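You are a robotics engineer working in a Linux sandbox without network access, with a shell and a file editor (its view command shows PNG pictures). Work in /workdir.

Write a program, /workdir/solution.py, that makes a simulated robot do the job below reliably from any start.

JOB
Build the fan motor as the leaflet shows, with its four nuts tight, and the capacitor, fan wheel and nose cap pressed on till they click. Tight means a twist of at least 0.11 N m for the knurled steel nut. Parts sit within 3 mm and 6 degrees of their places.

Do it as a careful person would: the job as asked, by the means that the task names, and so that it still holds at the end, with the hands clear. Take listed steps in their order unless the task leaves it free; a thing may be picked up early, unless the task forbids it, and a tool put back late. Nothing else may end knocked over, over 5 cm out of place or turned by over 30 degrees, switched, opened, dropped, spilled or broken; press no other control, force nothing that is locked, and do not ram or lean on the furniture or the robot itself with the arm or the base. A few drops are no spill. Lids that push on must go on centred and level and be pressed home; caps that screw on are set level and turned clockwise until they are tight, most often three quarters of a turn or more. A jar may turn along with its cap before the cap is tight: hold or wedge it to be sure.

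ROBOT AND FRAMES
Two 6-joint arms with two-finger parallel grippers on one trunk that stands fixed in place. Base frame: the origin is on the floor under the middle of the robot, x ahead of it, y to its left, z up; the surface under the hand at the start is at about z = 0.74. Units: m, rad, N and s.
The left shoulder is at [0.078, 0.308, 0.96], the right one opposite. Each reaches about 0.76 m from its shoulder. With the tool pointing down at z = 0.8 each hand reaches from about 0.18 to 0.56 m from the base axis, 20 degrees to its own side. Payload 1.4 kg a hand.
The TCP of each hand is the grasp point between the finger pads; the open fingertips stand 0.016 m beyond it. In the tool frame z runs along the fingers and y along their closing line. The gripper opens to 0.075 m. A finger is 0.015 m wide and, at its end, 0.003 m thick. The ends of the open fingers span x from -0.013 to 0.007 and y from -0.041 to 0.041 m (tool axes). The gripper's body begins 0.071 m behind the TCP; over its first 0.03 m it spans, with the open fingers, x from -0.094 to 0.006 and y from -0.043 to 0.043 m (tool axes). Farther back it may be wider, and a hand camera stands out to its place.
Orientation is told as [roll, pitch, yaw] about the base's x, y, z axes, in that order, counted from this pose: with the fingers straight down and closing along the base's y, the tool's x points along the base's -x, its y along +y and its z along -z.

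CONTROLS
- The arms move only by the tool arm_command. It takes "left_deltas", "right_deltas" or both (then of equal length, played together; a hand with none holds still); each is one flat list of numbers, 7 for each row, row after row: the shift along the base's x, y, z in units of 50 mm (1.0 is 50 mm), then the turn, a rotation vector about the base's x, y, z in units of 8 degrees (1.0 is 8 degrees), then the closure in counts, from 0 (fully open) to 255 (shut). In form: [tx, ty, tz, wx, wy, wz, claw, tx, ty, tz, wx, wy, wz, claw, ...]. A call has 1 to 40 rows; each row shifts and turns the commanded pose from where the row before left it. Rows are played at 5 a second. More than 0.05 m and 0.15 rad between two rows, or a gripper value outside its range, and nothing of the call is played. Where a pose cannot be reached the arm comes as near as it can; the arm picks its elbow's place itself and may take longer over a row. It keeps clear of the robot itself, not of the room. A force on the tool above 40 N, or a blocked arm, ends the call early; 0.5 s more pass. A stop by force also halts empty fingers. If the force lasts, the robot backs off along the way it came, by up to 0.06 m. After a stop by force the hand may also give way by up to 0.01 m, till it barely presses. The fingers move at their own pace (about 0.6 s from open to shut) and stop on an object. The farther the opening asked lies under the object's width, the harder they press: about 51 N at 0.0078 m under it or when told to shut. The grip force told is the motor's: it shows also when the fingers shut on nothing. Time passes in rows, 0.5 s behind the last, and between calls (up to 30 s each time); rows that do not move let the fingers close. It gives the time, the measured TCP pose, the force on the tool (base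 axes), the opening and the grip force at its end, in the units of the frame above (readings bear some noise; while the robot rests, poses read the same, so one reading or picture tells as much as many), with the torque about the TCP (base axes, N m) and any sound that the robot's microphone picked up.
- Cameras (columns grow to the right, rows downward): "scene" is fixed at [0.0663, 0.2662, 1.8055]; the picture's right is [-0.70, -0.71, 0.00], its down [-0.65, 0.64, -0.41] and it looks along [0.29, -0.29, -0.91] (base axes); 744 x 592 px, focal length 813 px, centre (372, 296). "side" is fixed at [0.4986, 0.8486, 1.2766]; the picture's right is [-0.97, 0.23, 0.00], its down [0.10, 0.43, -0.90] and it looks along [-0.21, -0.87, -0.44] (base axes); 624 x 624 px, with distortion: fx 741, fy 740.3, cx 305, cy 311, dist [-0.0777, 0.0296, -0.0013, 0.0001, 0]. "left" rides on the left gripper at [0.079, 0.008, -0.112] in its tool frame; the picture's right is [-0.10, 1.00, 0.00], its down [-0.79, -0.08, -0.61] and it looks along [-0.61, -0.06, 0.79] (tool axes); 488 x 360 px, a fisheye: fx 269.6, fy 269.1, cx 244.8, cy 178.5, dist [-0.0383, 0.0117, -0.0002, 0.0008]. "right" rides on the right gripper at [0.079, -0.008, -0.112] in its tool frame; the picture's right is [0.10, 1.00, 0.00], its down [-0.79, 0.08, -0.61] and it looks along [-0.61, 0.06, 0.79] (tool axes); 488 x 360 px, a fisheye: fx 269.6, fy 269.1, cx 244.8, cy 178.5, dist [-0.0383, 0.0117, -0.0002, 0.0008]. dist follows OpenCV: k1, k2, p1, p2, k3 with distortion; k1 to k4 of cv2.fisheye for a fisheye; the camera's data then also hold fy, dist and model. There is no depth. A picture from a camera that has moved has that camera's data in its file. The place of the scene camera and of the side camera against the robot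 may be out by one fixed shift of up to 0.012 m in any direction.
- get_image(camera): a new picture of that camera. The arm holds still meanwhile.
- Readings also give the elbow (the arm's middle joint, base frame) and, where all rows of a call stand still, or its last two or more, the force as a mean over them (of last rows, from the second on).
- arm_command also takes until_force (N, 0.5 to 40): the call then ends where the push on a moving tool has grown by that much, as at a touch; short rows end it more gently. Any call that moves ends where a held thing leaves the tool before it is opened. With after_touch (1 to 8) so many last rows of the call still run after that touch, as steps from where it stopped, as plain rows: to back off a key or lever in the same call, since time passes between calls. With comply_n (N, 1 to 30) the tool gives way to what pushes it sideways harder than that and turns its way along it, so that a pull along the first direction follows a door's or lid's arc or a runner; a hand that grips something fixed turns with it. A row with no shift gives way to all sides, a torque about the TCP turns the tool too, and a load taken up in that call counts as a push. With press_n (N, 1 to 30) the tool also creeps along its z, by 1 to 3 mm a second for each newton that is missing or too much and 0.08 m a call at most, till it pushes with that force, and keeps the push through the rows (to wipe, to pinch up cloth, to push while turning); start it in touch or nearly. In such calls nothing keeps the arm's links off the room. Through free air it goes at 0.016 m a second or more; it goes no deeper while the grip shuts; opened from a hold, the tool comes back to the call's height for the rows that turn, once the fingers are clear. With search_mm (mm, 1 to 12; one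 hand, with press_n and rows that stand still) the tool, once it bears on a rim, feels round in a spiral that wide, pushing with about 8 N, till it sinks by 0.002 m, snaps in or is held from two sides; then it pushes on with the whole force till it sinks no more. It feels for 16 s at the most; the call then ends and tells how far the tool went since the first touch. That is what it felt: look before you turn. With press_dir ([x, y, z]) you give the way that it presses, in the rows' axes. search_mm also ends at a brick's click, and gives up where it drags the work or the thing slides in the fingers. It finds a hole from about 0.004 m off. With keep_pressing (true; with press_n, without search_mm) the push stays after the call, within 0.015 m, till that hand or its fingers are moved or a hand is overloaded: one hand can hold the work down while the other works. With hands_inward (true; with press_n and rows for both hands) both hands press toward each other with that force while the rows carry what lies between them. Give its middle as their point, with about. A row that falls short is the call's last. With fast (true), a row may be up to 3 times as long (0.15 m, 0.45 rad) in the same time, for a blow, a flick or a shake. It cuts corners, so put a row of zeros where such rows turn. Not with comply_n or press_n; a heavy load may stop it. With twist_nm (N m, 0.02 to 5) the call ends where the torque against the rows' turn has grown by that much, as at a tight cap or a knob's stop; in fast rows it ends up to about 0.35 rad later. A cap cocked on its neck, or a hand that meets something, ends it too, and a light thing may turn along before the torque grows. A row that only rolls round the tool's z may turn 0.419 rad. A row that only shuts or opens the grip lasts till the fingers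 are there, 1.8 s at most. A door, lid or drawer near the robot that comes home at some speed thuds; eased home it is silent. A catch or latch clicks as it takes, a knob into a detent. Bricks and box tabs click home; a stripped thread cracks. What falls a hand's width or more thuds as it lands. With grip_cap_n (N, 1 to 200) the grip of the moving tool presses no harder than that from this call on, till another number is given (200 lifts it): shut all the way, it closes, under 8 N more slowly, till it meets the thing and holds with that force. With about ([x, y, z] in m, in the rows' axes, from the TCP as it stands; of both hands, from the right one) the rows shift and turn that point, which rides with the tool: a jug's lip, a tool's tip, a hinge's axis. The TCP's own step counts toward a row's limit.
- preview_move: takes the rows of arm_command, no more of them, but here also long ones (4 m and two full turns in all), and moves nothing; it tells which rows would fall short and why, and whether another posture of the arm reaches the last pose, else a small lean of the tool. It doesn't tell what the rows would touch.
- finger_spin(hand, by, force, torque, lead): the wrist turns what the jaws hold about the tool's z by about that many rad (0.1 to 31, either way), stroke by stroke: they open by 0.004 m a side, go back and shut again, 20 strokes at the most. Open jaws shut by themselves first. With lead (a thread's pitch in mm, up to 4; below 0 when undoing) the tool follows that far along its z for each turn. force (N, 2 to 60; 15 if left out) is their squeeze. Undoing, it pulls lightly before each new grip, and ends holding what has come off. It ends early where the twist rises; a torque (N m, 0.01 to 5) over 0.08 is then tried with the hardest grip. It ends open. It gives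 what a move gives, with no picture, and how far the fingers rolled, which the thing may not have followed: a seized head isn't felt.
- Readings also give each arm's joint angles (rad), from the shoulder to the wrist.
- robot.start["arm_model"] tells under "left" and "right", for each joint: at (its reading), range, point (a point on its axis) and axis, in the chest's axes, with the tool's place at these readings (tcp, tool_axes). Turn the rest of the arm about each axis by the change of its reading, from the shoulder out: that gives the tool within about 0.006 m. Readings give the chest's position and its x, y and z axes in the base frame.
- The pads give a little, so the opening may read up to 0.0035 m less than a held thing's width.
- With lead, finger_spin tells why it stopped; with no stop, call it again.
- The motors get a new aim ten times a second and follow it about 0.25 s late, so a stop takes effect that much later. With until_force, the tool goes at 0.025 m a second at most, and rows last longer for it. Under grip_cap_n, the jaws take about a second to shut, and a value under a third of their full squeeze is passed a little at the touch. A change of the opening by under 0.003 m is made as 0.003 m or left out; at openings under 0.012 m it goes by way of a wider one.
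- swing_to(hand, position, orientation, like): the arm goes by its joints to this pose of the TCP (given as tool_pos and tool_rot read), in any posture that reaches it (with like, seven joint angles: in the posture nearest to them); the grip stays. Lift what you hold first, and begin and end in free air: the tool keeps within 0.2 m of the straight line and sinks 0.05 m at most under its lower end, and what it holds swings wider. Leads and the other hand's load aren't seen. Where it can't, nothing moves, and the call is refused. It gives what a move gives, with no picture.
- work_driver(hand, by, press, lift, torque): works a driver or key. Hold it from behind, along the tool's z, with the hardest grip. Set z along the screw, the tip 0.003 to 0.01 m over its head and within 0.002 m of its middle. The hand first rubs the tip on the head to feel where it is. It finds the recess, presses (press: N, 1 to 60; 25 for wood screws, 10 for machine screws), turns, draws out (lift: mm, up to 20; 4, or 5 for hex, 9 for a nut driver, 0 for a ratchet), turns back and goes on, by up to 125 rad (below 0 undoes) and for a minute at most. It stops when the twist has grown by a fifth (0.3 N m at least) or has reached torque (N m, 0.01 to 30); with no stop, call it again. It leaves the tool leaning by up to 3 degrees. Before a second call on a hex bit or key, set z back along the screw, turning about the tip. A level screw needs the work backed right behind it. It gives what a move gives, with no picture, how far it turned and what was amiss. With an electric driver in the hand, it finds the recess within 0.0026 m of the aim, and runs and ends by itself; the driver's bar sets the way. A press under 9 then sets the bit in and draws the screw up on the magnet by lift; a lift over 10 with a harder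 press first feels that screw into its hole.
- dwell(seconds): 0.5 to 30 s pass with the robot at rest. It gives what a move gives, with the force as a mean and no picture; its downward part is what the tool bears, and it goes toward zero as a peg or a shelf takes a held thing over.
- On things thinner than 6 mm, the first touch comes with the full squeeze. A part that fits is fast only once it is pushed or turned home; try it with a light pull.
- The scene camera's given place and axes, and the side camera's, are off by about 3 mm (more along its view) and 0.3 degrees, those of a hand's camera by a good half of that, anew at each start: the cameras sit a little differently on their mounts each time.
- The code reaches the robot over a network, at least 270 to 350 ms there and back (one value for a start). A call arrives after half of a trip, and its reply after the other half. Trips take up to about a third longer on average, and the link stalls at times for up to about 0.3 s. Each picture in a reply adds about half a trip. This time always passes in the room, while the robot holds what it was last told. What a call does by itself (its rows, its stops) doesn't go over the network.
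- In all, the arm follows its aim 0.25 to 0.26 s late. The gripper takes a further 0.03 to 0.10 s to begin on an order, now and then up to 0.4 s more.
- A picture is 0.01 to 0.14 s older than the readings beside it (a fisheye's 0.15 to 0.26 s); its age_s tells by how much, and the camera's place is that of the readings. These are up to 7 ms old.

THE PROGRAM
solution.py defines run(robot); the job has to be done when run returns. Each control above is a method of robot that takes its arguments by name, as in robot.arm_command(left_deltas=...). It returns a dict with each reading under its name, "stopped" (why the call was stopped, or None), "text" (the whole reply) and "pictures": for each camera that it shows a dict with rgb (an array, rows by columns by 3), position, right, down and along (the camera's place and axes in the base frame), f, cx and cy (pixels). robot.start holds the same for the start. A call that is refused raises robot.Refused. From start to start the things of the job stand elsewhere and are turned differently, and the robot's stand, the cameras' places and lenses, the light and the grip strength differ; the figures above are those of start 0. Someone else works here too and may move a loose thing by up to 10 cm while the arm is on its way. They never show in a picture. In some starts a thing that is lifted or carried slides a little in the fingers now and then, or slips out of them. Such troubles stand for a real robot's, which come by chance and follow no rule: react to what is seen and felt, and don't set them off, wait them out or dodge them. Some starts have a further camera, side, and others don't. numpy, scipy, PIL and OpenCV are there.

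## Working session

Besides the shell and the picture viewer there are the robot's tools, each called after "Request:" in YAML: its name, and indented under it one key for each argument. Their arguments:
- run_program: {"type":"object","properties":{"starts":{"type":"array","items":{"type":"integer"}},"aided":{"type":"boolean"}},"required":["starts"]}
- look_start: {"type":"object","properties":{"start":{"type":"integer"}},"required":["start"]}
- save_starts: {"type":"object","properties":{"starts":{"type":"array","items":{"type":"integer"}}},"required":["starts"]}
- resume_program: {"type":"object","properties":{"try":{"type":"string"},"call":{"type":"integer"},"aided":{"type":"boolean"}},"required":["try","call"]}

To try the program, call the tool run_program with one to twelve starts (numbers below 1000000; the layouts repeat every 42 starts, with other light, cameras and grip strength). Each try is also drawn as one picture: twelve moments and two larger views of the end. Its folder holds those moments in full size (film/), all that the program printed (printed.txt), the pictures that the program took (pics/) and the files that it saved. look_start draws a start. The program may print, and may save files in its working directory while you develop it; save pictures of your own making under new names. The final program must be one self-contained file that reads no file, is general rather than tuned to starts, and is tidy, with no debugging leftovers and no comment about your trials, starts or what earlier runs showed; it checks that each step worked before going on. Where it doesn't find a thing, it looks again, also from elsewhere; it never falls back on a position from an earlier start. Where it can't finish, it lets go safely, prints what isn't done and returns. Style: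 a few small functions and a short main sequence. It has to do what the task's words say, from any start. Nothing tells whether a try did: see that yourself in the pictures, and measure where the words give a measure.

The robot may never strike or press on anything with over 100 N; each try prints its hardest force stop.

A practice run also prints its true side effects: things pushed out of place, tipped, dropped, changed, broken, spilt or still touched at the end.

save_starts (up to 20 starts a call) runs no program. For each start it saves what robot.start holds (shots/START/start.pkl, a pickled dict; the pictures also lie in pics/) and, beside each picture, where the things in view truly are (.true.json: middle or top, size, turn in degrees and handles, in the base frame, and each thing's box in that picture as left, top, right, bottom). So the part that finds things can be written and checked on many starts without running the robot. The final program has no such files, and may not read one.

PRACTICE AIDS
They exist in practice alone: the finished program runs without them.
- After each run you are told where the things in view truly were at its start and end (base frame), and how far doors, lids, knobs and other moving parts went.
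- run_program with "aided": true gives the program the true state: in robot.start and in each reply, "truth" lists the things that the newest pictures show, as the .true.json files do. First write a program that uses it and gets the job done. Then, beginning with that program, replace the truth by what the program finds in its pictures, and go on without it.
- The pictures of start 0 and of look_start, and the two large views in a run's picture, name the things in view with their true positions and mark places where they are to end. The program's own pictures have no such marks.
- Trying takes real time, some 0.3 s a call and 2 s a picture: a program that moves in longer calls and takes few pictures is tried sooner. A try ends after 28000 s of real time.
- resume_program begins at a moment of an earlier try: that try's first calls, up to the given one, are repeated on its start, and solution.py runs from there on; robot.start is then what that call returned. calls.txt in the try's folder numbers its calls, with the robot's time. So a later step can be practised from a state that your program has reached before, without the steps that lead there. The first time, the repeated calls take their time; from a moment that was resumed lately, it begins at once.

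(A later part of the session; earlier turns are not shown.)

```bash
cd /workdir && cat src/a_head.py src/b_shape.py src/d_parts.py
```

```text
"""Builds the fan motor of the leaflet with two arms, guided by their hand cameras.

All places are in the bench frame: its origin lies on the mat under the motor's shaft, x points
away from the robot, y to its left, z up. Sizes of parts are written in mm, all else is in m and rad.
"""
import functools
import itertools
from collections import namedtuple
from contextlib import suppress

import cv2
import numpy as np
from scipy.spatial import ConvexHull
from scipy.spatial.distance import cdist
from scipy.spatial.transform import Rotation

MM, DEG = 1e-3, np.pi / 180
X, Y, Z = np.eye(3)
RANDOM = np.random.default_rng(0)


class Trouble(Exception):
    """A step did not work."""


# ---------------------------------------------------------------- poses

def frame(shift=(0, 0, 0), turn=(0, 0, 0)):
    """The 4 x 4 pose with this shift and this rotation vector."""
    pose = np.eye(4)
    pose[:3, :3], pose[:3, 3] = cv2.Rodrigues(np.array(turn, float))[0], shift
    return pose


inv = np.linalg.inv


def carry(pose, points):
    return np.asarray(points) @ pose[:3, :3].T + pose[:3, 3]


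def rotvec(pose):
    return Rotation.from_matrix(pose[:3, :3]).as_rotvec()


def twist(step, centre):
    """The motion that turns by step[3:] about a centre and shifts by step[:3]."""
    return frame(centre + step[:3], step[3:]) @ frame(-centre)


def raised(poses, height):
    return frame(Z * height) @ poses


def gap_between(goal, pose):
    """The shift and the turn that take pose to goal."""
    return np.r_[goal[:3, 3] - pose[:3, 3], rotvec(goal @ inv(pose))]


def skew(v):
    return np.cross(np.eye(3), v)


def unit(v):
    return v / (np.linalg.norm(v, axis=-1, keepdims=True) + 1e-12)


def size(v):
    return float(np.linalg.norm(v))


def spread(across, up, tilt, spin):
    """The covariance of a pose, from its doubts in mm and degrees."""
    return np.diag(np.square([across * MM, across * MM, up * MM, tilt * DEG, tilt * DEG, spin * DEG]))


# ---------------------------------------------------------------- shapes

PLAIN, UNSEEN = (0, 0, 0), None
DARK, LIGHT = (-0.33, -0.33, -0.33), (0.33, 0.33, 0.33)
WOOD, NOT_GREEN, RED, TEAL = (1, 0, -1), (1, -1, 0), (1, -0.5, -0.5), (-1, 0.5, 0.5)


class Solid:
    """A convex body with sample points along its edges.

    key is the way in which its colour differs from what surrounds it, so that only its outline is
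    sought; with PLAIN any edge counts, with UNSEEN none.
    """

    def __init__(self, corners, key):
        self.corners, self.key = np.array(corners, float) * MM, key
        hull = ConvexHull(self.corners)
        self.planes = hull.equations[np.unique(hull.equations.round(5), axis=0, return_index=True)[1]]
        self.centre = self.corners.mean(0)
        self.radius = np.linalg.norm(self.corners - self.centre, axis=1).max()
        rows = []
        for face, (corner, others) in enumerate(zip(hull.simplices, hull.neighbors)):
            for k, other in enumerate(others):
                normals = hull.equations[[face, other], :3]
                if face < other and normals[0] @ normals[1] < 0.9999:
                    a, b = self.corners[np.delete(corner, k)]
                    count = int(np.ceil(size(b - a) / (1.5 * MM if size(b - a) < 0.2 else 4 * MM)))
                    along = (np.arange(count)[:, None] + 0.5) / count
                    rows.append(np.c_[a + along * (b - a), np.tile(np.r_[(b - a) / count, normals.ravel()], (count, 1))])
        self.edges = np.vstack(rows).reshape(-1, 4, 3)  # point, step along the edge, normals of both faces
        self.volume, self.bulky = hull.volume, hull.volume / hull.area > 0.1 * MM
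        cell = (4 if self.radius < 0.06 else 10) * MM
        spaced = np.unique((self.edges[:, 0] / cell).round(), axis=0, return_index=True)[1]
        self.points = np.vstack([self.edges[spaced, 0], self.corners[:8]])

    def hides(self, eye, points):
        """Which of the points lie behind or in this body, seen from the eye."""
        rays = points - eye
        reach = np.clip(rays @ (self.centre - eye) / (rays * rays).sum(1), 0, 1)
        near = np.linalg.norm(eye + reach[:, None] * rays - self.centre, axis=1) < self.radius
        slope = rays[near] @ self.planes[:, :3].T + 1e-12
        meet = -(self.planes[:, :3] @ eye + self.planes[:, 3] + 0.03 * MM) / slope
        enter = np.where(slope < 0, meet, 0).max(1, initial=0)
        near[near] = enter < np.where(slope > 0, meet, 1).min(1, initial=1)
        return near


def box(xs, ys, zs, key):
    return Solid(list(itertools.product(xs, ys, zs)), key)


def lathe(profile, key, at=(0, 0)):
    """A round body about an upright axis, from its (radius, height) pairs."""
    angles = np.arange(28) * 2 * np.pi / 28
    return Solid([(at[0] + r * np.cos(a), at[1] + r * np.sin(a), z) for r, z in profile for a in angles], key)


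def rod(radius, low, high, key, at=(0, 0)):
    return lathe([(radius, low), (radius, high)], key, at)


def disc(radius, height, key, at=(0, 0)):
    """The mouth of a hole."""
    return rod(radius, height - 0.02, height + 0.02, key, at)


def moved(motion, bodies):
    return [(solids, motion @ pose) for solids, pose in bodies]


def hidden(bodies, eye, points):
    """Which points are hidden by the bodies, each a list of solids with its pose."""
    out = np.zeros(len(points), bool)
    for solids, pose in bodies:
        back = inv(pose)
        own_eye, own = carry(back, eye), carry(back, points)
        for solid in solids:
            out |= solid.hides(own_eye, own)
    return out


# ---------------------------------------------------------------- the bench, the hand and the parts

def slab(xs, zs, ys, key):
    """A body with a four-cornered side view."""
    return Solid([(x, y, z) for x, z in zip(xs, zs) for y in ys], key)


def finger(side, sweep=0):
    """A finger's solids, thickened by the way it opens."""
    stations = [(16, 1.9, -5.5), (5, 4, -15), (-10, 6.5, -24.5), (-25, 12.4, -33.6), (-40, 18.7, -60), (-51, 23.1, -94),
                (-71, 24, -94)]
    return [Solid([(x, y, z) for z, thick, front in pair for x in (7, front) for y in (0, side * (thick + sweep))],
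                  DARK if pair[1][0] > -45 else UNSEEN) for pair in zip(stations, stations[1:])]


def blade(angle):
    corners = [(r, side * half, z) for r, half in ((11, 8.4), (74.3, 30.9)) for side in (-1, 1) for z in (-0.6, 0.6)]
    return Solid(carry(frame((0, 0, 8), Z * angle) @ frame(turn=X * 12.5 * DEG), corners), TEAL)


STUDS = [(21, -30), (-21, 30), (21, 30), (-21, -30)]
MAT = (-194.5, 114.2), (-408, 389)
TABLE = -0.011
BENCH = [
    box(*MAT, (-11, -1), NOT_GREEN), box((-230, 400), (-900, 430), (-40, -11), UNSEEN),
    slab((135.7, 136.7, 280.3, 281.3), (-11, -11, 254, 254), (-222.7, 202.9), LIGHT),
    box((150, 350), (215, 420), (-11, 110), UNSEEN), box((150, 350), (-520, -235), (-11, 110), UNSEEN),
    box((-61.5, -18.5), (-165.5, -144.5), (0, 7.2), DARK),
    rod(13.9, 0, 14.2, WOOD, (-60, 250)), rod(11, 0, 8, WOOD, (-10, 140)), rod(12, 0, 5, WOOD, (10, -315)),
    *[rod(2, 0, 6, WOOD, (-150, y)) for y in (144, 195.7, 247.3, 299)],
    *[box((s * 42, s * 50.3), ys, (0, 6.6), WOOD) for s in (-1, 1) for ys in ((-84, -65.5), (31.5, 50))],
    *[box((s * 21.7, s * 40.3), ys, (0, 6.6), WOOD) for s in (-1, 1) for ys in ((-94.1, -85.8), (51.8, 60.1))],
]
BASE = [
    box((-41, 41), (-85, 51), (0, 9), PLAIN), box((-40.5, -27.5), (-20, 20), (9, 9.1), LIGHT),
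    rod(13, 9, 17, PLAIN), disc(9, 17, PLAIN),
    box((-21.4, 21.4), (-78.4, -57.6), (9, 25), PLAIN), box((-18.8, 18.8), (-75.8, -60.2), (24.98, 25.02), DARK),
    *[lathe([(5.9, 9), (5.2, 35.8)], PLAIN, at) for at in STUDS], *[rod(2.12, 35.8, 82, PLAIN, at) for at in STUDS],
]
TRUNK = [box((-82, 163), (-433, 433), (794, 857), UNSEEN), rod(45, 857, 1800, UNSEEN),  # in the robot's frame
         *[rod(55, 857, 1020, UNSEEN, (65, y)) for y in (-300, 300)]]
FINGERS = {side: finger(side) for side in (-1, 1)}
PALM = [box((-94, 8), (-48, 48), (-104, -66), UNSEEN), rod(34, -200, -104, UNSEEN, (-44, 0))]
CAMERA = [box((70, 102), (-24, 24), (-139, -105), UNSEEN), box((-10, 70), (-12, 12), (-134, -118), UNSEEN)]
MOUNTS = {"left": frame((0.0790, 0.0078, -0.1119), (-0.4963, -0.5475, 1.6016)),
          "right": frame((0.0790, -0.0077, -0.1134), (-0.5333, -0.4839, 1.4154))}
ROUND = 24


def hand(opening):
    """The gripper's bodies in the tool frame."""
    return [(FINGERS[side], frame(Y * side * opening / 2)) for side in (-1, 1)] + [(PALM, np.eye(4))]


class Kind:
    """A sort of part, modelled upright with its origin under its middle.

    tint: its colour where the mat's is a grey of 150. grips: width, height and closing axis (None if
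    round) of each place to hold it by. seats: where such parts belong in the motor. depth: their way
    down from the first touch. drop: how far above its seat one is let go. clicks: whether it is pressed
    home from there. turns: how many turns about its axis look alike. tilts: how it can rest.
    stands: whether it can be set down upright.
    """

    def __init__(self, name, solids, tint, grips, seats, depth, drop=0, clicks=False, turns=ROUND, tilts=(0, 90), stands=True):
        self.name, self.solids, self.tint, self.turns, self.tilts = name, solids, tint, turns, tilts
        self.clicks, self.stands = clicks, stands
        self.grips = [(width * MM, height * MM, axis) for width, height, axis in grips]
        self.seats, self.depth, self.drop = [frame(np.array(seat) * MM) for seat in seats], depth * MM, drop * MM
        self.corners = np.vstack([solid.corners for solid in solids])
        self.radius, self.height = np.linalg.norm(self.corners[:, :2], axis=1).max(), self.corners[:, 2].max()
        self.middle = max(solids, key=lambda solid: solid.volume).centre


BUSH = Kind("bronze bush", [lathe([(7.7, 0), (7.7, 15), (7.1, 16)], WOOD), disc(4.5, 16, DARK)], (125, 88, 40),
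            [(15.5, 14, None)], [(0, 0, 10)], 7, 2)
FELT = Kind("felt ring", [rod(15.4, 0, 5.5, PLAIN), disc(8.8, 5.5, DARK)], (175, 168, 125),
            [(28, 4, None)], [(0, 0, 18)], 8, 3, tilts=(0,))
CAPACITOR = Kind("capacitor", [box((-18, 18), (-7.1, 7.1), (7, 33), DARK)]
                 + [box((x - 3.1, x + 3.1), (-0.4, 0.4), (0, 7), LIGHT) for x in (-10, 10)], (42, 42, 46),
                 [(36, 25, X), (14.2, 27, Y)], [(0, -68, 12)], 13, 1, clicks=True, turns=2, tilts=(0, 70, 90, 110),
                 stands=False)
CORE = Kind("core", [box((-28.9, 28.9), (-37.9, 37.9), (9, 27), PLAIN), rod(27, 27, 36, WOOD), rod(27, 0, 9, WOOD),
                     disc(18.9, 36, PLAIN)] + [disc(2.9, 27, DARK, at) for at in STUDS], (130, 65, 28),
            [(58, 20, X), (54, 34, None)], [(0, 0, 27)], 46, 1, turns=2, tilts=(0,))
ROTOR = Kind("rotor", [rod(3.9, 0, 92, PLAIN), rod(2.9, 92, 123.5, PLAIN), rod(6.9, 14, 22, PLAIN),
                       lathe([(14.5, 22), (16.5, 24.5), (16.5, 43), (14.5, 45.5)], PLAIN)], None,
             [(7.8, 84, None), (33, 34, None)], [(0, 0, 12)], 51, 1, stands=False)
SLEEVE = Kind("sleeve", [rod(5.9, 0, 17.7, DARK), disc(2.6, 17.7, DARK)], (34, 34, 37),
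              [(11.8, 14, None)], [(*at, 54) for at in STUDS], 28, 2)
COLLAR = Kind("red collar", [rod(7.1, 0, 13, RED), disc(4.3, 13, DARK)], (125, 40, 38),
              [(14.2, 9, None)], [(0, 0, 56)], 79.5, 5)
PLATE = Kind("bearing plate", [box((-29, 29), (-38, 38), (0, 3.3), PLAIN), rod(10.7, 3.3, 15.6, PLAIN), disc(7.2, 15.6, WOOD),
                               disc(4.4, 15.65, DARK)] + [disc(2.85, 3.3, DARK, at) for at in STUDS], None,
             [(21.4, 11.5, None)], [(0, 0, 72)], 63.5, 1, turns=2, tilts=(0,))
NUT = Kind("nut", [rod(7.6, 2.4, 13.7, PLAIN), rod(5.5, 0, 2.4, PLAIN), disc(2.4, 13.7, DARK), disc(2.4, 0, DARK)], None,
           [(15, 8, None)], [(*at, 76) for at in STUDS], 6, tilts=(0, 90, 180))
FAN = Kind("fan wheel", [rod(15.6, 0, 26, TEAL), disc(2.9, 26, DARK)] + [blade((k * 120 - 90) * DEG) for k in range(3)],
           (61, 151, 166), [(31, 20, None)], [(0, 0, 103)], 32.5, 1, clicks=True, turns=3, tilts=(0,))
NOSE = Kind("nose cap", [lathe([(11.8, 0), (11.8, 8), (10.9, 13), (8.6, 17.3), (5, 20.3), (1, 21.5)], PLAIN),
                         disc(2.9, 0, DARK)], None, [(23, 8, None)], [(0, 0, 129)], 6.5, 1, clicks=True, tilts=(0, 90, 180))
STEPS = [BUSH, CAPACITOR, FELT, CORE, ROTOR, COLLAR, SLEEVE, PLATE, NUT, FAN, NOSE]


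class Part:
    """One part and where it is. seat is its place in the motor once it is there, home where it was taken from."""

    def __init__(self, kind, pose):
        self.kind, self.pose, self.seat, self.home = kind, pose, None, None

    @property
    def body(self):
        return self.kind.solids, self.pose

    @property
    def middle(self):
        return carry(self.pose, self.kind.middle)


class Obstacles:
    """Bodies gathered so that their distance from others is quickly found."""

    def __init__(self, bodies):
        placed = [(solid, pose) for solids, pose in bodies for solid in solids if solid.bulky]
        self.planes = [solid.planes @ inv(pose) for solid, pose in placed]
        self.centres = np.array([carry(pose, solid.centre) for solid, pose in placed])
        self.radii = np.array([solid.radius for solid, _ in placed])
        self.points = np.vstack([carry(pose, solid.points) for solid, pose in placed])

    def gaps(self, points):
        near = cdist(self.centres, points) < self.radii[:, None] + 0.02
        return [(points[near[k]] @ self.planes[k][:, :3].T + self.planes[k][:, 3]).max(1).min()
                for k in np.flatnonzero(near.any(1))]

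    def gaps_to(self, other, pose):
        """The gaps, up to 2 cm, between these solids and the other ones, were those at this pose."""
        return np.minimum([0.02] + self.gaps(carry(pose, other.points)) + other.gaps(carry(inv(pose), self.points)), 0.02)
```

```bash
cd /workdir && cat src/c_vision.py src/e_chain.py src/e_find.py
```

```text
# ---------------------------------------------------------------- pictures

class View:
    """A hand camera's picture, with the camera's pose and the bodies that ride along with it."""

    def __init__(self, picture, pose, riders):
        self.lens, self.pose, self.riders = picture, pose, riders
        self.rgb = cv2.GaussianBlur(picture["rgb"].astype(np.float32), (0, 0), 0.6)
        if riders:
            self.balance()

    @property
    def eye(self):
        return self.pose[:3, 3]

    @property
    def hand(self):
        return moved(self.pose, self.riders)

    def balance(self):
        """Scales the colours so that the mat is a grey of 150."""
        points = np.mgrid[-0.18:0.1:0.01, -0.39:0.37:0.01, 0:1].reshape(3, -1).T
        points = points[self.shows(points)]
        points = points[~hidden(self.hand, self.eye, points)]
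        if len(points) > 20:
            self.rgb *= (150 / (np.median(self.colours(self.project(points)), axis=0) + 1)).astype(np.float32)

    def project(self, points):
        own, lens = (points - self.eye) @ self.pose[:3, :3], self.lens
        off = np.hypot(own[..., 0], own[..., 1]) + 1e-12
        angle = np.minimum(np.arctan2(off, own[..., 2]), 1.5)
        bent = angle * np.polyval(np.r_[lens["dist"][::-1], 1], angle ** 2)
        return own[..., :2] * (bent / off)[..., None] * [lens["f"], lens["fy"]] + [lens["cx"], lens["cy"]]

    def rays(self, pixels):
        lens = self.lens
        flat = (np.asarray(pixels, float) - [lens["cx"], lens["cy"]]) / [lens["f"], lens["fy"]]
        bent = angle = np.linalg.norm(flat, axis=-1, keepdims=True)
        for _ in range(5):
            angle = bent / np.polyval(np.r_[lens["dist"][::-1], 1], angle ** 2)
        return np.concatenate([unit(flat) * np.sin(angle), np.cos(angle)], -1) @ self.pose[:3, :3].T

    def shows(self, points):
        middle = np.array(self.rgb.shape[1::-1]) / 2
        off = self.project(points) - middle
        return (np.abs(off) < middle - 4).all(-1) & (np.linalg.norm(off, axis=-1) < 1.09 * middle[0])

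    def colours(self, pixels):
        grid = pixels.astype(np.float32).reshape(len(pixels), -1, 2)
        found = cv2.remap(self.rgb, grid, None, cv2.INTER_LINEAR, borderMode=cv2.BORDER_REPLICATE)
        return found.reshape(*pixels.shape[:-1], 3)

    def outline(self, bodies, others):
        """Points some 3 pixels apart on the visible edges of the bodies, with their normals and keys."""
        placed = [(s, pose) for solids, pose in bodies for s in solids if s.key is not UNSEEN]
        edges = np.vstack([s.edges @ pose[:3, :3].T + np.outer((1, 0, 0, 0), pose[:3, 3]) for s, pose in placed])
        keys = np.vstack([np.tile(s.key, (len(s.edges), 1)) for s, _ in placed])
        points = edges[:, 0]
        facing = np.einsum("nkj,nj->nk", edges[:, 2:], self.eye - points) > 0
        crease = facing.all(1) & ((edges[:, 2] * edges[:, 3]).sum(1) < 0.6) & ~keys.any(1)
        keep = np.flatnonzero(((facing[:, 0] != facing[:, 1]) | crease) & self.shows(points))
        along = self.project(points[keep] + edges[keep, 1]) - self.project(points[keep])
        spaced = np.diff(np.cumsum(np.linalg.norm(along, axis=1)) // 3, prepend=0) > 0
        keep, along = keep[spaced], along[spaced]
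        seen = ~hidden(bodies + others + self.hand, self.eye, points[keep])
        keep, normals = keep[seen], unit(along[seen]) @ [[0, 1], [-1, 0]]
        outward = self.project(points[keep] + MM * (edges[keep, 2] + edges[keep, 3])) - self.project(points[keep])
        return points[keep], normals * np.where((normals * outward).sum(1) < 0, -1, 1)[:, None], keys[keep]

    def edges_near(self, points, normals, keys, reach):
        """The strongest colour steps along each normal: their offsets in pixels and their weights."""
        steps = np.arange(-reach - 1.5, reach + 1.6, 0.5)
        lines = self.project(points)[:, None] + steps[:, None] * normals[:, None]
        sideways = (normals @ [[0, 1], [-1, 0]])[:, None]
        colour = sum(self.colours(lines + k * sideways) for k in (-1.2, 0, 1.2)) / 3
        change = colour[:, :-4] - colour[:, 4:]
        light = change.mean(2, keepdims=True)
        plain = np.sqrt(light[..., 0] ** 2 + 4 * ((change - light) ** 2).sum(2))
        strength = np.where(keys.any(1)[:, None], np.einsum("nsj,nj->ns", change, keys), plain)
        left, mid, right = strength[:, :-2], strength[:, 1:-1], strength[:, 2:]
        weight = np.where((mid >= left) & (mid > right) & (mid > 0), mid ** 2 / (mid ** 2 + 15 ** 2), 0)
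        offset = steps[3:-3] + np.clip(0.25 * (left - right) / np.minimum(left - 2 * mid + right, -1e-6), -0.25, 0.25)
        best = np.argsort(-weight, axis=1)[:, :4]
        return np.take_along_axis(offset, best, 1), np.take_along_axis(weight, best, 1)


def best_step(slopes, offsets, weights, start, tries):
    """The step, in units of its doubt, that puts most outline points on edges; with its information."""
    steps = start + RANDOM.normal(size=(tries, 6)) * (np.arange(tries) > 0)[:, None]
    offsets = offsets + (slopes @ start)[:, None]
    widest = np.clip(0.5 * np.median(np.linalg.norm(slopes, axis=1)), 1.0, 5.0) if tries > 1 else 1.0
    trust = min(0.4, 4 / np.sqrt(len(slopes)))
    squares = (slopes[:, :, None] * slopes[:, None]).reshape(-1, 36)
    for k, width in enumerate(np.r_[np.geomspace(widest, 0.7, 7), 0.6, 0.6, 0.6]):
        miss = (offsets - (steps @ slopes.T)[..., None]).astype(np.float32)
        match = weights * np.exp(-0.5 * (miss / np.float32(width)) ** 2)
        total = match.sum(2) + 0.3
        score = trust * np.log(total / 0.3).sum(1) - 0.5 * (steps ** 2).sum(1)
        keep = np.argsort(-score)[:32 - 3 * k]
        steps, miss, match, total = steps[keep], miss[keep], match[keep], total[keep]
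        info = ((1 - 0.3 / total) @ squares).reshape(-1, 6, 6) * trust / width ** 2
        pull = ((match * miss).sum(2) / total) @ slopes * trust / width ** 2 - steps
        steps = steps + np.linalg.solve(info + np.eye(6), pull[..., None])[..., 0]
    return steps[0], info[0], total[0] - 0.3


class Fit:
    """The motion that lays some bodies on their edges in the views; doubt is its covariance about a centre.

    quality is the share of their visible outline that lies on edges, count the number of outline
    points, info the inverse covariance that the pictures alone give.
    """

    def __init__(self, views, bodies, doubt, centre, others=(), tries=300):
        self.motion, self.step, self.info, self.quality, self.count = np.eye(4), np.zeros(6), np.zeros((6, 6)), 0.0, 0
        root = np.linalg.cholesky(doubt)
        for first in (True, False, False):
            rows = [self.measure(view, view.outline(moved(self.motion, bodies), list(others)), centre, root, first)
                    for view in views]
            if not any(rows):
                return
            slopes, offsets, weights = (np.vstack(column) for column in zip(*filter(None, rows)))
            step, info, match = best_step(slopes, offsets, weights, inv(root) @ self.step, tries if first else 1)
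            self.step, self.info = root @ step, inv(root).T @ info @ inv(root)
            self.motion = twist(self.step, centre)
            self.quality, self.count = float(np.minimum(match, 1).mean()), len(match)

    def measure(self, view, outline, centre, root, wide):
        points, normals, keys = outline
        if len(points) < 4:
            return None
        pixels = view.project(points)
        slope = np.stack([((view.project(points + 1e-5 * a) - pixels) * normals).sum(1) / 1e-5 for a in np.eye(3)], 1)
        slopes = np.c_[slope, np.cross(points - centre - self.step[:3], slope)] @ root
        reach = np.clip(2.5 * np.percentile(np.linalg.norm(slopes, axis=1), 80) + 2, 3, 45) if wide else 3
        return (slopes, *view.edges_near(points, normals, keys, round(reach)))


# ---------------------------------------------------------------- an arm's joints

LINKS = [frame(shift) for shift in ((0, 0, 0), (0.02, 0, 0), (0, 0, 0.264), (0.245, 0, 0.06), (0.074, 0, 0), (0, 0, 0))]
AXES = np.array([Z, Y, Y, Y, Z, X])
FLANGE = frame((0.1663, 0, -0.044), Y * np.pi / 2)
LIMITS = np.array([(-2.0, 2.0), (-1.5, 2.0), (-1.15, 1.46), (-1.52, 1.52), (-1.5, 1.5), (-2.04, 2.04)])
MASSES = np.array([0, 0, 1.2, 0.75, 0.55, 0.35, 0.6])  # lumped at the joints and in the hand, kg


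def chain(angles):
    """The poses of the six joints and of the tool, seen from the shoulder."""
    poses = [np.eye(4)]
    for link, axis, angle in zip(LINKS, AXES, angles):
        poses.append(poses[-1] @ link @ frame(turn=axis * angle))
    return np.array(poses[1:] + [poses[-1] @ FLANGE])


def angles_for(tools):
    """The joint angles that give these tool poses."""
    wrists = tools @ inv(FLANGE)
    yaw = np.arctan2(wrists[..., 1, 3], wrists[..., 0, 3])
    cos, sin = np.cos(yaw)[..., None], np.sin(yaw)[..., None]
    x, y, z = cos * wrists[..., 0, :] + sin * wrists[..., 1, :], cos * wrists[..., 1, :] - sin * wrists[..., 0, :], wrists[..., 2, :]
    pitch, swing = np.arctan2(-z[..., 0], x[..., 0]), np.arcsin(np.clip(y[..., 0], -1, 1))
    out, up = x[..., 3] - 0.02 - 0.074 * np.cos(pitch), z[..., 3] + 0.074 * np.sin(pitch)
    upper, lower = size(LINKS[2][:3, 3]), size(LINKS[3][:3, 3])
    bend = np.arccos(np.clip((out ** 2 + up ** 2 - upper ** 2 - lower ** 2) / (2 * upper * lower), -1, 1))
    shoulder = np.arctan2(out, up) - np.arctan2(lower * np.sin(bend), upper + lower * np.cos(bend))
    elbow = bend - np.arctan2(0.245, 0.06)
    return np.stack([yaw, shoulder, elbow, pitch - shoulder - elbow, swing, np.arctan2(-y[..., 2], y[..., 1])], -1)


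def leeway(angles):
    """How far the joints stay from their limits."""
    return np.minimum(angles - LIMITS[:, 0], LIMITS[:, 1] - angles).min(-1)


def weight_torques(angles):
    poses = chain(angles)
    places = np.vstack([poses[:6, :3, 3], carry(poses[6], (-0.04, 0, -0.09))])
    return np.array([np.cross(MASSES[k:] @ (places[k:] - places[k]), -9.81 * Z) @ poses[k, :3, :3] @ AXES[k]
                     for k in range(6)])


# ---------------------------------------------------------------- finding parts

GRID = np.moveaxis(np.mgrid[-0.24:0.13:0.002, -0.52:0.42:0.002, 0:1][..., 0], 0, -1)
STANDS = {FELT: frame((-0.01, 0.14, 0.008)), PLATE: frame((0.06, -0.17, 0.01)), CAPACITOR: frame((-0.04, -0.155, 0.002))}


def floor_at(points):
    """The height of the mat, or of the table beside it."""
    low, high = np.array(MAT).T * MM
    return np.where(((points[..., :2] > low) & (points[..., :2] < high)).all(-1), 0, TABLE)


def likeness(colours, tint):
    """How close colours are to a tint; without one, their brightness."""
    ratio = np.log((colours + 15) / (np.array(tint or (150, 150, 150), np.float32) + 15))
    light = ratio.mean(-1)
    return np.exp(-(light / 0.5) ** 2 - ((ratio - light[..., None]) ** 2).sum(-1) / 0.25 ** 2) if tint else light


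def bare(view, known):
    """The pixels of a view that show the mat or the table and none of the known bodies."""
    height, width = view.rgb.shape[:2]
    rays = view.rays(np.moveaxis(np.mgrid[1.5:height:4, 1.5:width:4][::-1], 0, -1))
    ends, below = (view.eye + rays * (view.eye[2] - z) / np.maximum(-rays[..., 2:], 0.1) for z in (0, TABLE))
    free = ((below > GRID[0, 0]) & (below < GRID[-1, -1]))[..., :2].all(-1) & (rays[..., 2] < -0.1)
    free[free] = ~hidden(view.hand + known, view.eye, ends[free])
    return cv2.erode(cv2.resize(free.astype(np.float32), (width, height)), np.ones((5, 5)))


def spots(views, kind, known):
    """The places where a patch of this kind's size and colour stands out, best first."""
    points = GRID + Z * (floor_at(GRID)[..., None] + kind.middle[2])
    width, maps = 0.6 * kind.radius / 0.002, []
    for view in views:
        pixels = view.project(points).astype(np.float32)
        seen = cv2.erode(view.shows(points) * np.floor(cv2.remap(bare(view, known), pixels, None, cv2.INTER_NEAREST)), None)
        dx, dy = np.gradient(likeness(view.colours(pixels), kind.tint))
        share, xx, yy, xy = (cv2.GaussianBlur(seen * m, (0, 0), width) for m in (1, dx * dx, dy * dy, dx * dy))
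        weight = share ** 2 / np.linalg.norm(points - view.eye, axis=-1) ** 4
        maps.append((weight * np.sqrt(np.abs(xx + yy - np.hypot(xx - yy, 2 * xy)) / (share + 0.05)), weight))
    total, weight = np.sum(maps, axis=0)
    score = total / (weight + 10)
    peaks = (score == cv2.dilate(score, np.ones((2 * round(width) + 1,) * 2))) & (score > 0)
    return points[peaks][np.argsort(-score[peaks])]


def resting(kind, spot, tilt, yaw):
    """The pose of a part that touches the floor at a spot, tilted and turned by so many degrees."""
    pose = frame(turn=Z * yaw * DEG) @ frame(turn=X * tilt * DEG) @ frame(-kind.middle)
    return frame(spot - Z * carry(pose, kind.corners)[:, 2].min()) @ pose


def rests(kind, spot):
    """The poses in which a part may rest at a spot, each with its doubt."""
    reach = 2.5 + 0.1 * kind.radius / MM
    loose = kind in (FELT, PLATE, FAN, CAPACITOR)
    lean = 12 if kind is CAPACITOR else 3 if loose else 0.5
    floors = set(floor_at(spot + 0.4 * kind.radius * np.array([X, -X, Y, -Y])))
    for tilt, floor in itertools.product(kind.tilts, floors):
        turns = 1 if tilt % 180 else kind.turns
        for yaw in np.arange(0, 359 / turns, 45 if tilt % 180 else 30):
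            pose = resting(kind, np.array([*spot[:2], floor]), tilt, yaw)
            yield pose, spread(reach, 4 if loose else 0.5, lean, 20 if turns < ROUND else 0.1)


def match(views, kind, guesses, known):
    """How well a part of this kind fits the best of these guesses, and the part."""
    best = (0, None)
    for pose, doubt in guesses:
        middle = carry(pose, kind.middle)
        near = [v for v in views if v.shows(middle) and not hidden(v.hand, v.eye, middle[None])[0]]
        fit = Fit(sorted(near, key=lambda v: size(v.eye - middle))[:4], [(kind.solids, pose)], doubt, middle, known, 100)
        best = max(best, (fit.quality * fit.count / (fit.count + 10), Part(kind, fit.motion @ pose)), key=lambda b: b[0])
    return best


def seek(views, kind, count, known):
    """Up to so many parts of a kind that the views show beside the known bodies."""
    if kind in STANDS:
        quality, part = match(views, kind, [(STANDS[kind], spread(2, 1, 2, 5))], known)
        if quality > 0.4:
            part.q=quality # dev
            return [part]
    found = []
    for spot in spots(views, kind, known)[:count + 7]:
        if sum(q > 0.45 for q, _ in found) < count and all(size((spot - p.middle)[:2]) > 2 * kind.radius for _, p in found):
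            quality, part = match(views, kind, rests(kind, spot), known)
            if quality > 0.3:
                found.append((quality, part))
                part.q=quality # dev
    return [part for _, part in sorted(found, key=lambda f: -f[0])[:count]]
```

```bash
cd /workdir && cat src/f_arm.py src/g_cell.py
```

```text
# ---------------------------------------------------------------- an arm that learns its own errors

DOWN = np.diag([-1.0, 1.0, -1.0, 1.0])
WIDEST = 0.0752
ERRORS = np.array([
    (0.025, 0.025, 0.006, 0.015, 0.015, 0.02),  # the robot's stand against the bench
    (0.015, 0.015, 0.02, 0.045, 0.045, 0.035),  # the joints' zeros
    (1e-5, 0.001, 0.001, 0.008, 0.02, 1e-5),  # their give under the arm's weight, per N m
    (0.001, 0.001, 0.001, 0.003, 0.003, 0.003),  # the hand against the last joint
    (0.0025, 0.001, 0.0012, 0.002, 0.002, 0.002),  # play, which changes as the joints move
]).ravel()
PLAY = np.array([0.006, 0.05, 0.05, 0.08, 0.08, 0.08])  # the travel over which it changes


class Arm:
    """One arm. Readings and aims are in the robot's frame, tool poses in the bench frame."""

    def __init__(self, robot, side):
        self.robot, self.side, self.mount = robot, side, MOUNTS[side]
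        self.shoulder = frame((0.06, 0.3 if side == "left" else -0.3, 0.96))
        self.stand, self.errors, self.doubt = np.eye(4), np.zeros(30), np.diag(ERRORS ** 2)
        self.claw, self.part, self.hold, self.angles, self.clicked = 0, None, None, None, False
        self.read(robot.start)
        self.aim, self.lead = self.reading, np.zeros(6)
        fingers = Fit([View(robot.start["pictures"][side], self.mount, [])], hand(self.opening), spread(1.5, 1.5, 0.2, 0.2),
                      self.mount[:3, 3])
        self.mount = inv(fingers.motion) @ self.mount

    def read(self, reply):
        self.reading = frame(reply[self.side + "_tool_pos"])
        self.reading[:3, :3] = Rotation.from_euler("xyz", reply[self.side + "_tool_rot"]).as_matrix() @ DOWN[:3, :3]
        self.opening, self.reply = reply[self.side + "_finger_gap"], reply
        angles = angles_for(inv(self.shoulder) @ self.reading)
        if self.angles is not None:
            self.forget(np.maximum(np.abs(angles - self.angles) - 0.001, 0) / PLAY)
        self.angles = angles

    def forget(self, share):
        """Makes the play in the joints uncertain again."""
        keep = np.r_[np.ones(24), np.exp(-share * np.ones(6))]
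        self.errors = self.errors * keep
        self.doubt = self.doubt * np.outer(keep, keep) + np.diag((1 - keep ** 2) * ERRORS ** 2)

    def tool_at(self, angles, errors=None):
        """Where the tool truly is at these readings of the joints."""
        stand, zero, give, flange, play = (self.errors if errors is None else errors).reshape(5, 6)
        bent = chain(angles + zero + play + give * weight_torques(angles))[6]
        return frame(stand[:3], stand[3:]) @ self.stand @ self.shoulder @ bent @ frame(flange[:3], flange[3:])

    def angles_to(self, tools, near=None):
        """The readings of the joints at which the tool truly has these poses."""
        stand, zero, give, flange, play = self.errors.reshape(5, 6)
        bent = angles_for(inv(self.footing @ self.shoulder) @ tools @ inv(frame(flange[:3], flange[3:])))
        return bent - zero - play - give * weight_torques(bent - zero if near is None else near)

    @property
    def footing(self):
        return frame(self.errors[:3], self.errors[3:6]) @ self.stand

    @property
    def tool(self):
        return self.tool_at(self.angles)

    def riders(self):
        """The bodies that move with the tool, in its frame."""
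        return hand(self.opening) + [(CAMERA, np.eye(4))] + self.load()

    def load(self):
        return [(self.part.kind.solids, self.hold)] if self.part else []

    def view(self, picture=None):
        picture = picture or self.robot.get_image(camera=self.side)["pictures"][self.side]
        return View(picture, self.tool @ self.mount, moved(inv(self.mount), hand(self.opening)))

    def locate(self, view, bodies, others=(), tries=400):
        """Fits known bodies to the view; gives the fit and the errors of the arm that follow from it."""
        tool = self.tool
        slopes = np.array([gap_between(self.tool_at(self.angles, self.errors + 1e-5 * e), tool)
                           for e in np.eye(30)]).T * 1e5
        doubt = slopes @ self.doubt @ slopes.T
        wide = 2 * doubt + spread(0.5, 0.5, 0.15, 0.15)
        fit = Fit([view], bodies, wide, tool[:3, 3], others, tries)
        gain = self.doubt @ slopes.T @ inv(np.eye(6) + fit.info @ (doubt + spread(0.1, 0.1, 0.05, 0.05)))
        pull = (fit.info + inv(wide)) @ gap_between(inv(fit.motion) @ tool, tool)
        return fit, (self.errors + gain @ pull, self.doubt - gain @ fit.info @ slopes @ self.doubt)

    def play(self, aims):
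        """Plays rows through these aims."""
        rows = []
        for aim in aims:
            step = gap_between(aim, self.aim)
            count = int(max(size(step[:3]) / 0.049, size(step[3:]) / 0.149)) + 1
            rows += [[*step[:3] / 0.05 / count, *step[3:] / (8 * DEG) / count, self.claw]] * count
            self.aim = aim
        for first in range(0, len(rows), 40):
            deltas = [float(value) for row in rows[first:first + 40] for value in row]
            self.read(self.robot.arm_command(**{self.side + "_deltas": deltas}))
            self.clicked |= any(sound in str(self.reply.get("heard")) for sound in ("snap", "click"))
            if self.reply["stopped"]:
                break
        if stop := self.reply["stopped"] or size((self.aim - self.reading)[:3, 3]) > 0.04 and "fell short":
            self.rest()
            raise Trouble("the %s arm %s" % (self.side, stop))

    def rest(self):
        """Sets the aim where the tool is, so that the arm no longer pushes."""
        aim, self.lead = self.reading, np.zeros(6)
        turn = Rotation.from_matrix(aim[:3, :3] @ DOWN[:3, :3]).as_euler("xyz")
        with suppress(self.robot.Refused):
            self.read(self.robot.swing_to(hand=self.side, position=aim[:3, 3].tolist(), orientation=turn.tolist(),
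                                          like=list(self.reply[self.side + "_joint angles"])))
        self.aim = aim

    def aim_for(self, angles):
        return self.shoulder @ chain(angles + self.lead)[6]

    def aims_through(self, stops, speed):
        """Aims along a path through these joint angles."""
        aims, last = [], angles_for(inv(self.shoulder) @ self.aim) - self.lead
        for stop in np.clip(stops, LIMITS[:, 0] + 0.01, LIMITS[:, 1] - 0.01):
            fine = [self.aim_for(last + (stop - last) * k / 8) for k in range(9)]
            steps = np.array([gap_between(b, a) for a, b in zip(fine, fine[1:])]).reshape(8, 2, 3)
            count = int(8 * (np.linalg.norm(steps, axis=2) / (speed / 5, 0.145)).max()) + 1
            aims += [self.aim_for(last + (stop - last) * (k + 1) / count) for k in range(count)]
            last = stop
        return aims

    def go(self, *goals, speed=0.07):
        """Moves the tool along straight lines through some poses."""
        stops, last = [], self.tool
        for goal in goals:
            step = gap_between(goal, last)
            count = int(size(step[:3]) / 0.025 + size(step[3:]) / 0.29) + 1
            stops += [self.angles_to(twist(step * (k + 1) / count, last[:3, 3]) @ last) for k in range(count)]
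            last = goal
        self.play(self.aims_through(stops, speed))

    def learn(self, goal, share):
        """Makes the aim lead the tool by a share of what it lacks to a pose."""
        self.lead = self.lead + share * (self.angles_to(goal) - self.angles)

    def settle(self, goal, within, tries=3):
        """Comes down on a pose in free air. Always from above, since the joints stick where they reverse."""
        for _ in range(tries):
            self.go(raised(goal, 0.008), raised(goal, 0.008), goal, speed=0.025)
            miss = gap_between(goal, self.tool)
            self.learn(goal, 0.9 if size(miss[:3]) > 2 * MM else 0.5)
            if size(miss[:2]) < within and abs(miss[2]) < 1.5 * MM:
                return
        if size(miss[:3]) > 4 * MM:
            raise Trouble("the arm does not get there")

    def grip(self, opening):
        """Opens or shuts the fingers."""
        self.claw = round(255 * float(np.clip(1 - opening / WIDEST, 0, 1)))
        self.play([self.aim])

    def feel(self, name):
        return np.array(self.reply[self.side + "_" + name])


# ---------------------------------------------------------------- the work place

EXTREMES = np.array([(0.102, y, -0.105, 1) for y in (-0.024, 0.024)] + [(-0.094, 0, -0.051, 1)])


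def hand_poses(point, headings, leans):
    """Tool poses at a point, for all these headings and forward leans of the fingers."""
    return np.array([frame(point, Z * heading) @ frame(turn=-Y * lean) @ DOWN for heading in headings for lean in leans])


def strain(arm, tools, lean=20 * DEG):
    """How awkward these tool poses are for the arm, given the best lean or None; infinite where it cannot take them."""
    angles = arm.angles_to(tools, near=arm.angles)
    room, tilt = leeway(angles), np.arccos(np.clip(-tools[..., 2, 2], -1, 1))
    cost = (np.maximum(0.3 - room, 0) / 0.15) ** 2 + angles ** 2 @ (0.3, 0, 0, 0, 0.5, 0.2)
    cost += 0 if lean is None else ((tilt - lean) / (20 * DEG)) ** 2
    extremes = np.swapaxes(tools @ EXTREMES.T, -1, -2)
    return np.where((room > 0.04) & (extremes[..., 2] > floor_at(extremes)).all(-1), cost, np.inf)


class Cell:
    """The robot at its bench, with all that is known about the parts."""

    def __init__(self, robot):
        self.robot, self.arms = robot, [Arm(robot, side) for side in MOUNTS]
        self.parts, self.motor, self.turns = [], np.eye(4), itertools.cycle((0, 0.9, -0.9))

    def built(self, but=None):
        seated = [p for p in self.parts if p.seat is not None and p is not but]
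        return [(BASE, self.motor)] + [(p.kind.solids, self.motor @ p.seat) for p in seated]

    def loose(self):
        return [p for p in self.parts if p.seat is None and all(p is not arm.part for arm in self.arms)]

    def in_the_way(self):
        """The parts that may hide the bench or the motor."""
        return [p.body for p in self.loose()] + [body for arm in self.arms for body in moved(arm.tool, arm.load())]

    def bodies(self, but=None):
        return [(BENCH, np.eye(4))] + self.built(but) + [p.body for p in self.loose() if p is not but]

    def room(self, arm, but=None):
        """All that stands still."""
        return self.bodies(but) + [(TRUNK, arm.footing)]

    def other(self, arm):
        return self.arms[arm is self.arms[0]]

    def find_bench(self):
        """Finds the bench in front of the robot, in the first pictures."""
        for arm in self.arms:
            found = []
            for x, y in itertools.product(np.arange(0.30, 0.65, 0.08), np.arange(-0.25, 0.1, 0.08)):
                arm.stand = frame((-x, -y, -0.74 + TABLE))
                fit, state = arm.locate(arm.view(self.robot.start["pictures"][arm.side]), self.bodies())
                found.append((fit.quality * min(fit.count, 300), arm.stand, state))
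            _, arm.stand, (arm.errors, arm.doubt) = max(found, key=lambda f: f[0])
            arm.rest()

    def look(self, arm):
        """Takes a picture and learns from it where the hand is."""
        view, other = arm.view(), self.other(arm)
        if other.part:
            view.riders += moved(inv(view.pose) @ other.tool, hand(other.opening) + [(CAMERA, np.eye(4))])
        fit, state = arm.locate(view, [(BENCH, np.eye(4))] + self.built(), self.in_the_way())
        if fit.quality > 0.3:
            arm.errors, arm.doubt = state
            view.pose = arm.tool @ arm.mount
        return view

    def find_motor(self, view):
        """Follows the motor within the play of its jig."""
        fit = Fit([view], self.built(), spread(0.5, 0.01, 0.01, 0.3), self.motor[:3, 3], self.in_the_way(), 30)
        log('   motor q %.2f n %d'%(fit.quality,fit.count),six(fit.step),six(gap_between(self.motor,np.eye(4))))
        if fit.quality > 0.2:
            self.motor = fit.motion @ self.motor

    def travel(self, arm, goal):
        """Takes the hand to a pose, over all that is in the way."""
        if not self.other(arm).part:
            self.park(self.other(arm))
        self.cross(arm, goal)

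    def cross(self, arm, goal):
        start, other, riders = arm.tool, self.other(arm), Obstacles(arm.riders())
        world = Obstacles(self.room(arm) + moved(other.tool, other.riders()))
        ends = [world.gaps_to(riders, pose).min() for pose in (start, goal)]
        wanted = min(0.015, min(ends) - MM)
        level = max(start[2, 3], goal[2, 3])
        if size(goal[:2, 3] - start[:2, 3]) > 0.06:
            tallest = max([0.04] + [carry(p.pose, p.kind.corners)[:, 2].max() for p in self.loose()])
            level = max(level, tallest + 0.025 + start[2, 3] - carry(start, riders.points)[:, 2].min())
        best = (-np.inf, None)
        for top in level + np.arange(0, 0.2, 0.025):
            up, down = ([arm.angles_to(raised(pose, h)) for h in np.linspace(0, top - pose[2, 3], 2 + int((top - pose[2, 3]) / 0.04))]
                        for pose in (start, goal))
            stops = np.clip(up[1:] + down[::-1], LIMITS[:, 0] + 0.02, LIMITS[:, 1] - 0.02)
            way = np.vstack([np.linspace(a, b, 2 + int(size(b - a) / 0.06))[1:] for a, b in zip([arm.angles, *stops], stops)])
            best = max(best, (min(world.gaps_to(riders, arm.tool_at(q)).min() for q in way), stops), key=lambda b: b[0])
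            if best[0] >= wanted:
                break
        log('   cross ends',np.round(np.array(ends)*1000,1),'way %.1f top %.3f'%(best[0]*1000,top))
        if best[0] < min(wanted, -MM) or ends[1] < -MM:
            raise Trouble("there is no free way")
        arm.play(arm.aims_through(best[1], 0.14))

    def park(self, arm):
        side = np.sign(arm.shoulder[1, 3])
        goal = arm.footing @ hand_poses((0.27, side * 0.44, 1.0), [side * 0.5], [0.15])[0]
        if size(goal[:3, 3] - arm.tool[:3, 3]) > 0.03:
            self.cross(arm, goal)

    def look_at(self, point, turn):
        """A view down on a point from a safe height; with turn, from one side."""
        tools = hand_poses(point, np.arange(-12, 12) * 15 * DEG, np.arange(-10, 45, 5) * DEG)
        sight = tools[:, :3, :3] @ (-0.31, 0, 0.95)
        eye = tools[:, :3, :3] @ (0.079, 0, -0.112)
        tools[:, :3, 3] += sight * (np.maximum(0.18 + eye[:, 2:], 0.1) - point[2]) / sight[:, 2:] - eye
        best = (np.inf, None, None)
        for arm in self.arms:
            world, riders = Obstacles(self.room(arm)), Obstacles(arm.riders())
            cost = strain(arm, tools, 0) + (arm.angles_to(tools, arm.angles)[:, 5] - turn) ** 2
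            for k in np.argsort(cost)[:40]:
                if cost[k] < best[0] and world.gaps_to(riders, tools[k]).min() > 0.019:
                    best = (cost[k], arm, tools[k])
        if best[1] is None:
            raise Trouble("no hand can look there")
        self.travel(*best[1:])
        return self.look(best[1])

    def survey(self):
        """Looks over the whole bench, each time from another side, for all parts that are not in the motor."""
        rows = zip((0.32, 0.17, 0.02, -0.13, -0.28, -0.43), itertools.cycle([(-0.15, 0.03), (0.03, -0.15)]))
        turn = next(self.turns)
        views = [self.look_at(np.array([x, y, 0]), turn) for y, xs in rows for x in xs]
        self.parts = [p for p in self.parts if p.seat is not None]
        for kind in PLATE, FELT, FAN, CORE, BUSH, COLLAR, SLEEVE, CAPACITOR, ROTOR, NUT, NOSE:
            count = len(kind.seats) - sum(p.kind is kind for p in self.parts)
            if count:
                self.parts += seek(views, kind, count, self.room(self.arms[0]))
        log_survey(self,views)

    def find_again(self, part):
        """Looks for a part round the place where it was last seen."""
        views = [self.look_at(part.middle * (1, 1, 0), turn) for turn in (-0.6, 0.6)]
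        self.parts.remove(part)
        self.parts = seek(views, part.kind, 1, self.room(self.arms[0])) + self.parts
        log_found(self,views,part)

    def find(self, kind):
        """A loose part of this kind; one that a hand has been at is looked for anew."""
        for part in self.loose():
            if part.home is not None:
                self.find_again(part)
        for _ in range(3):
            for part in self.loose():
                if part.kind is kind:
                    return part
            self.survey()
        raise Trouble("no %s is to be seen" % kind.name)
```

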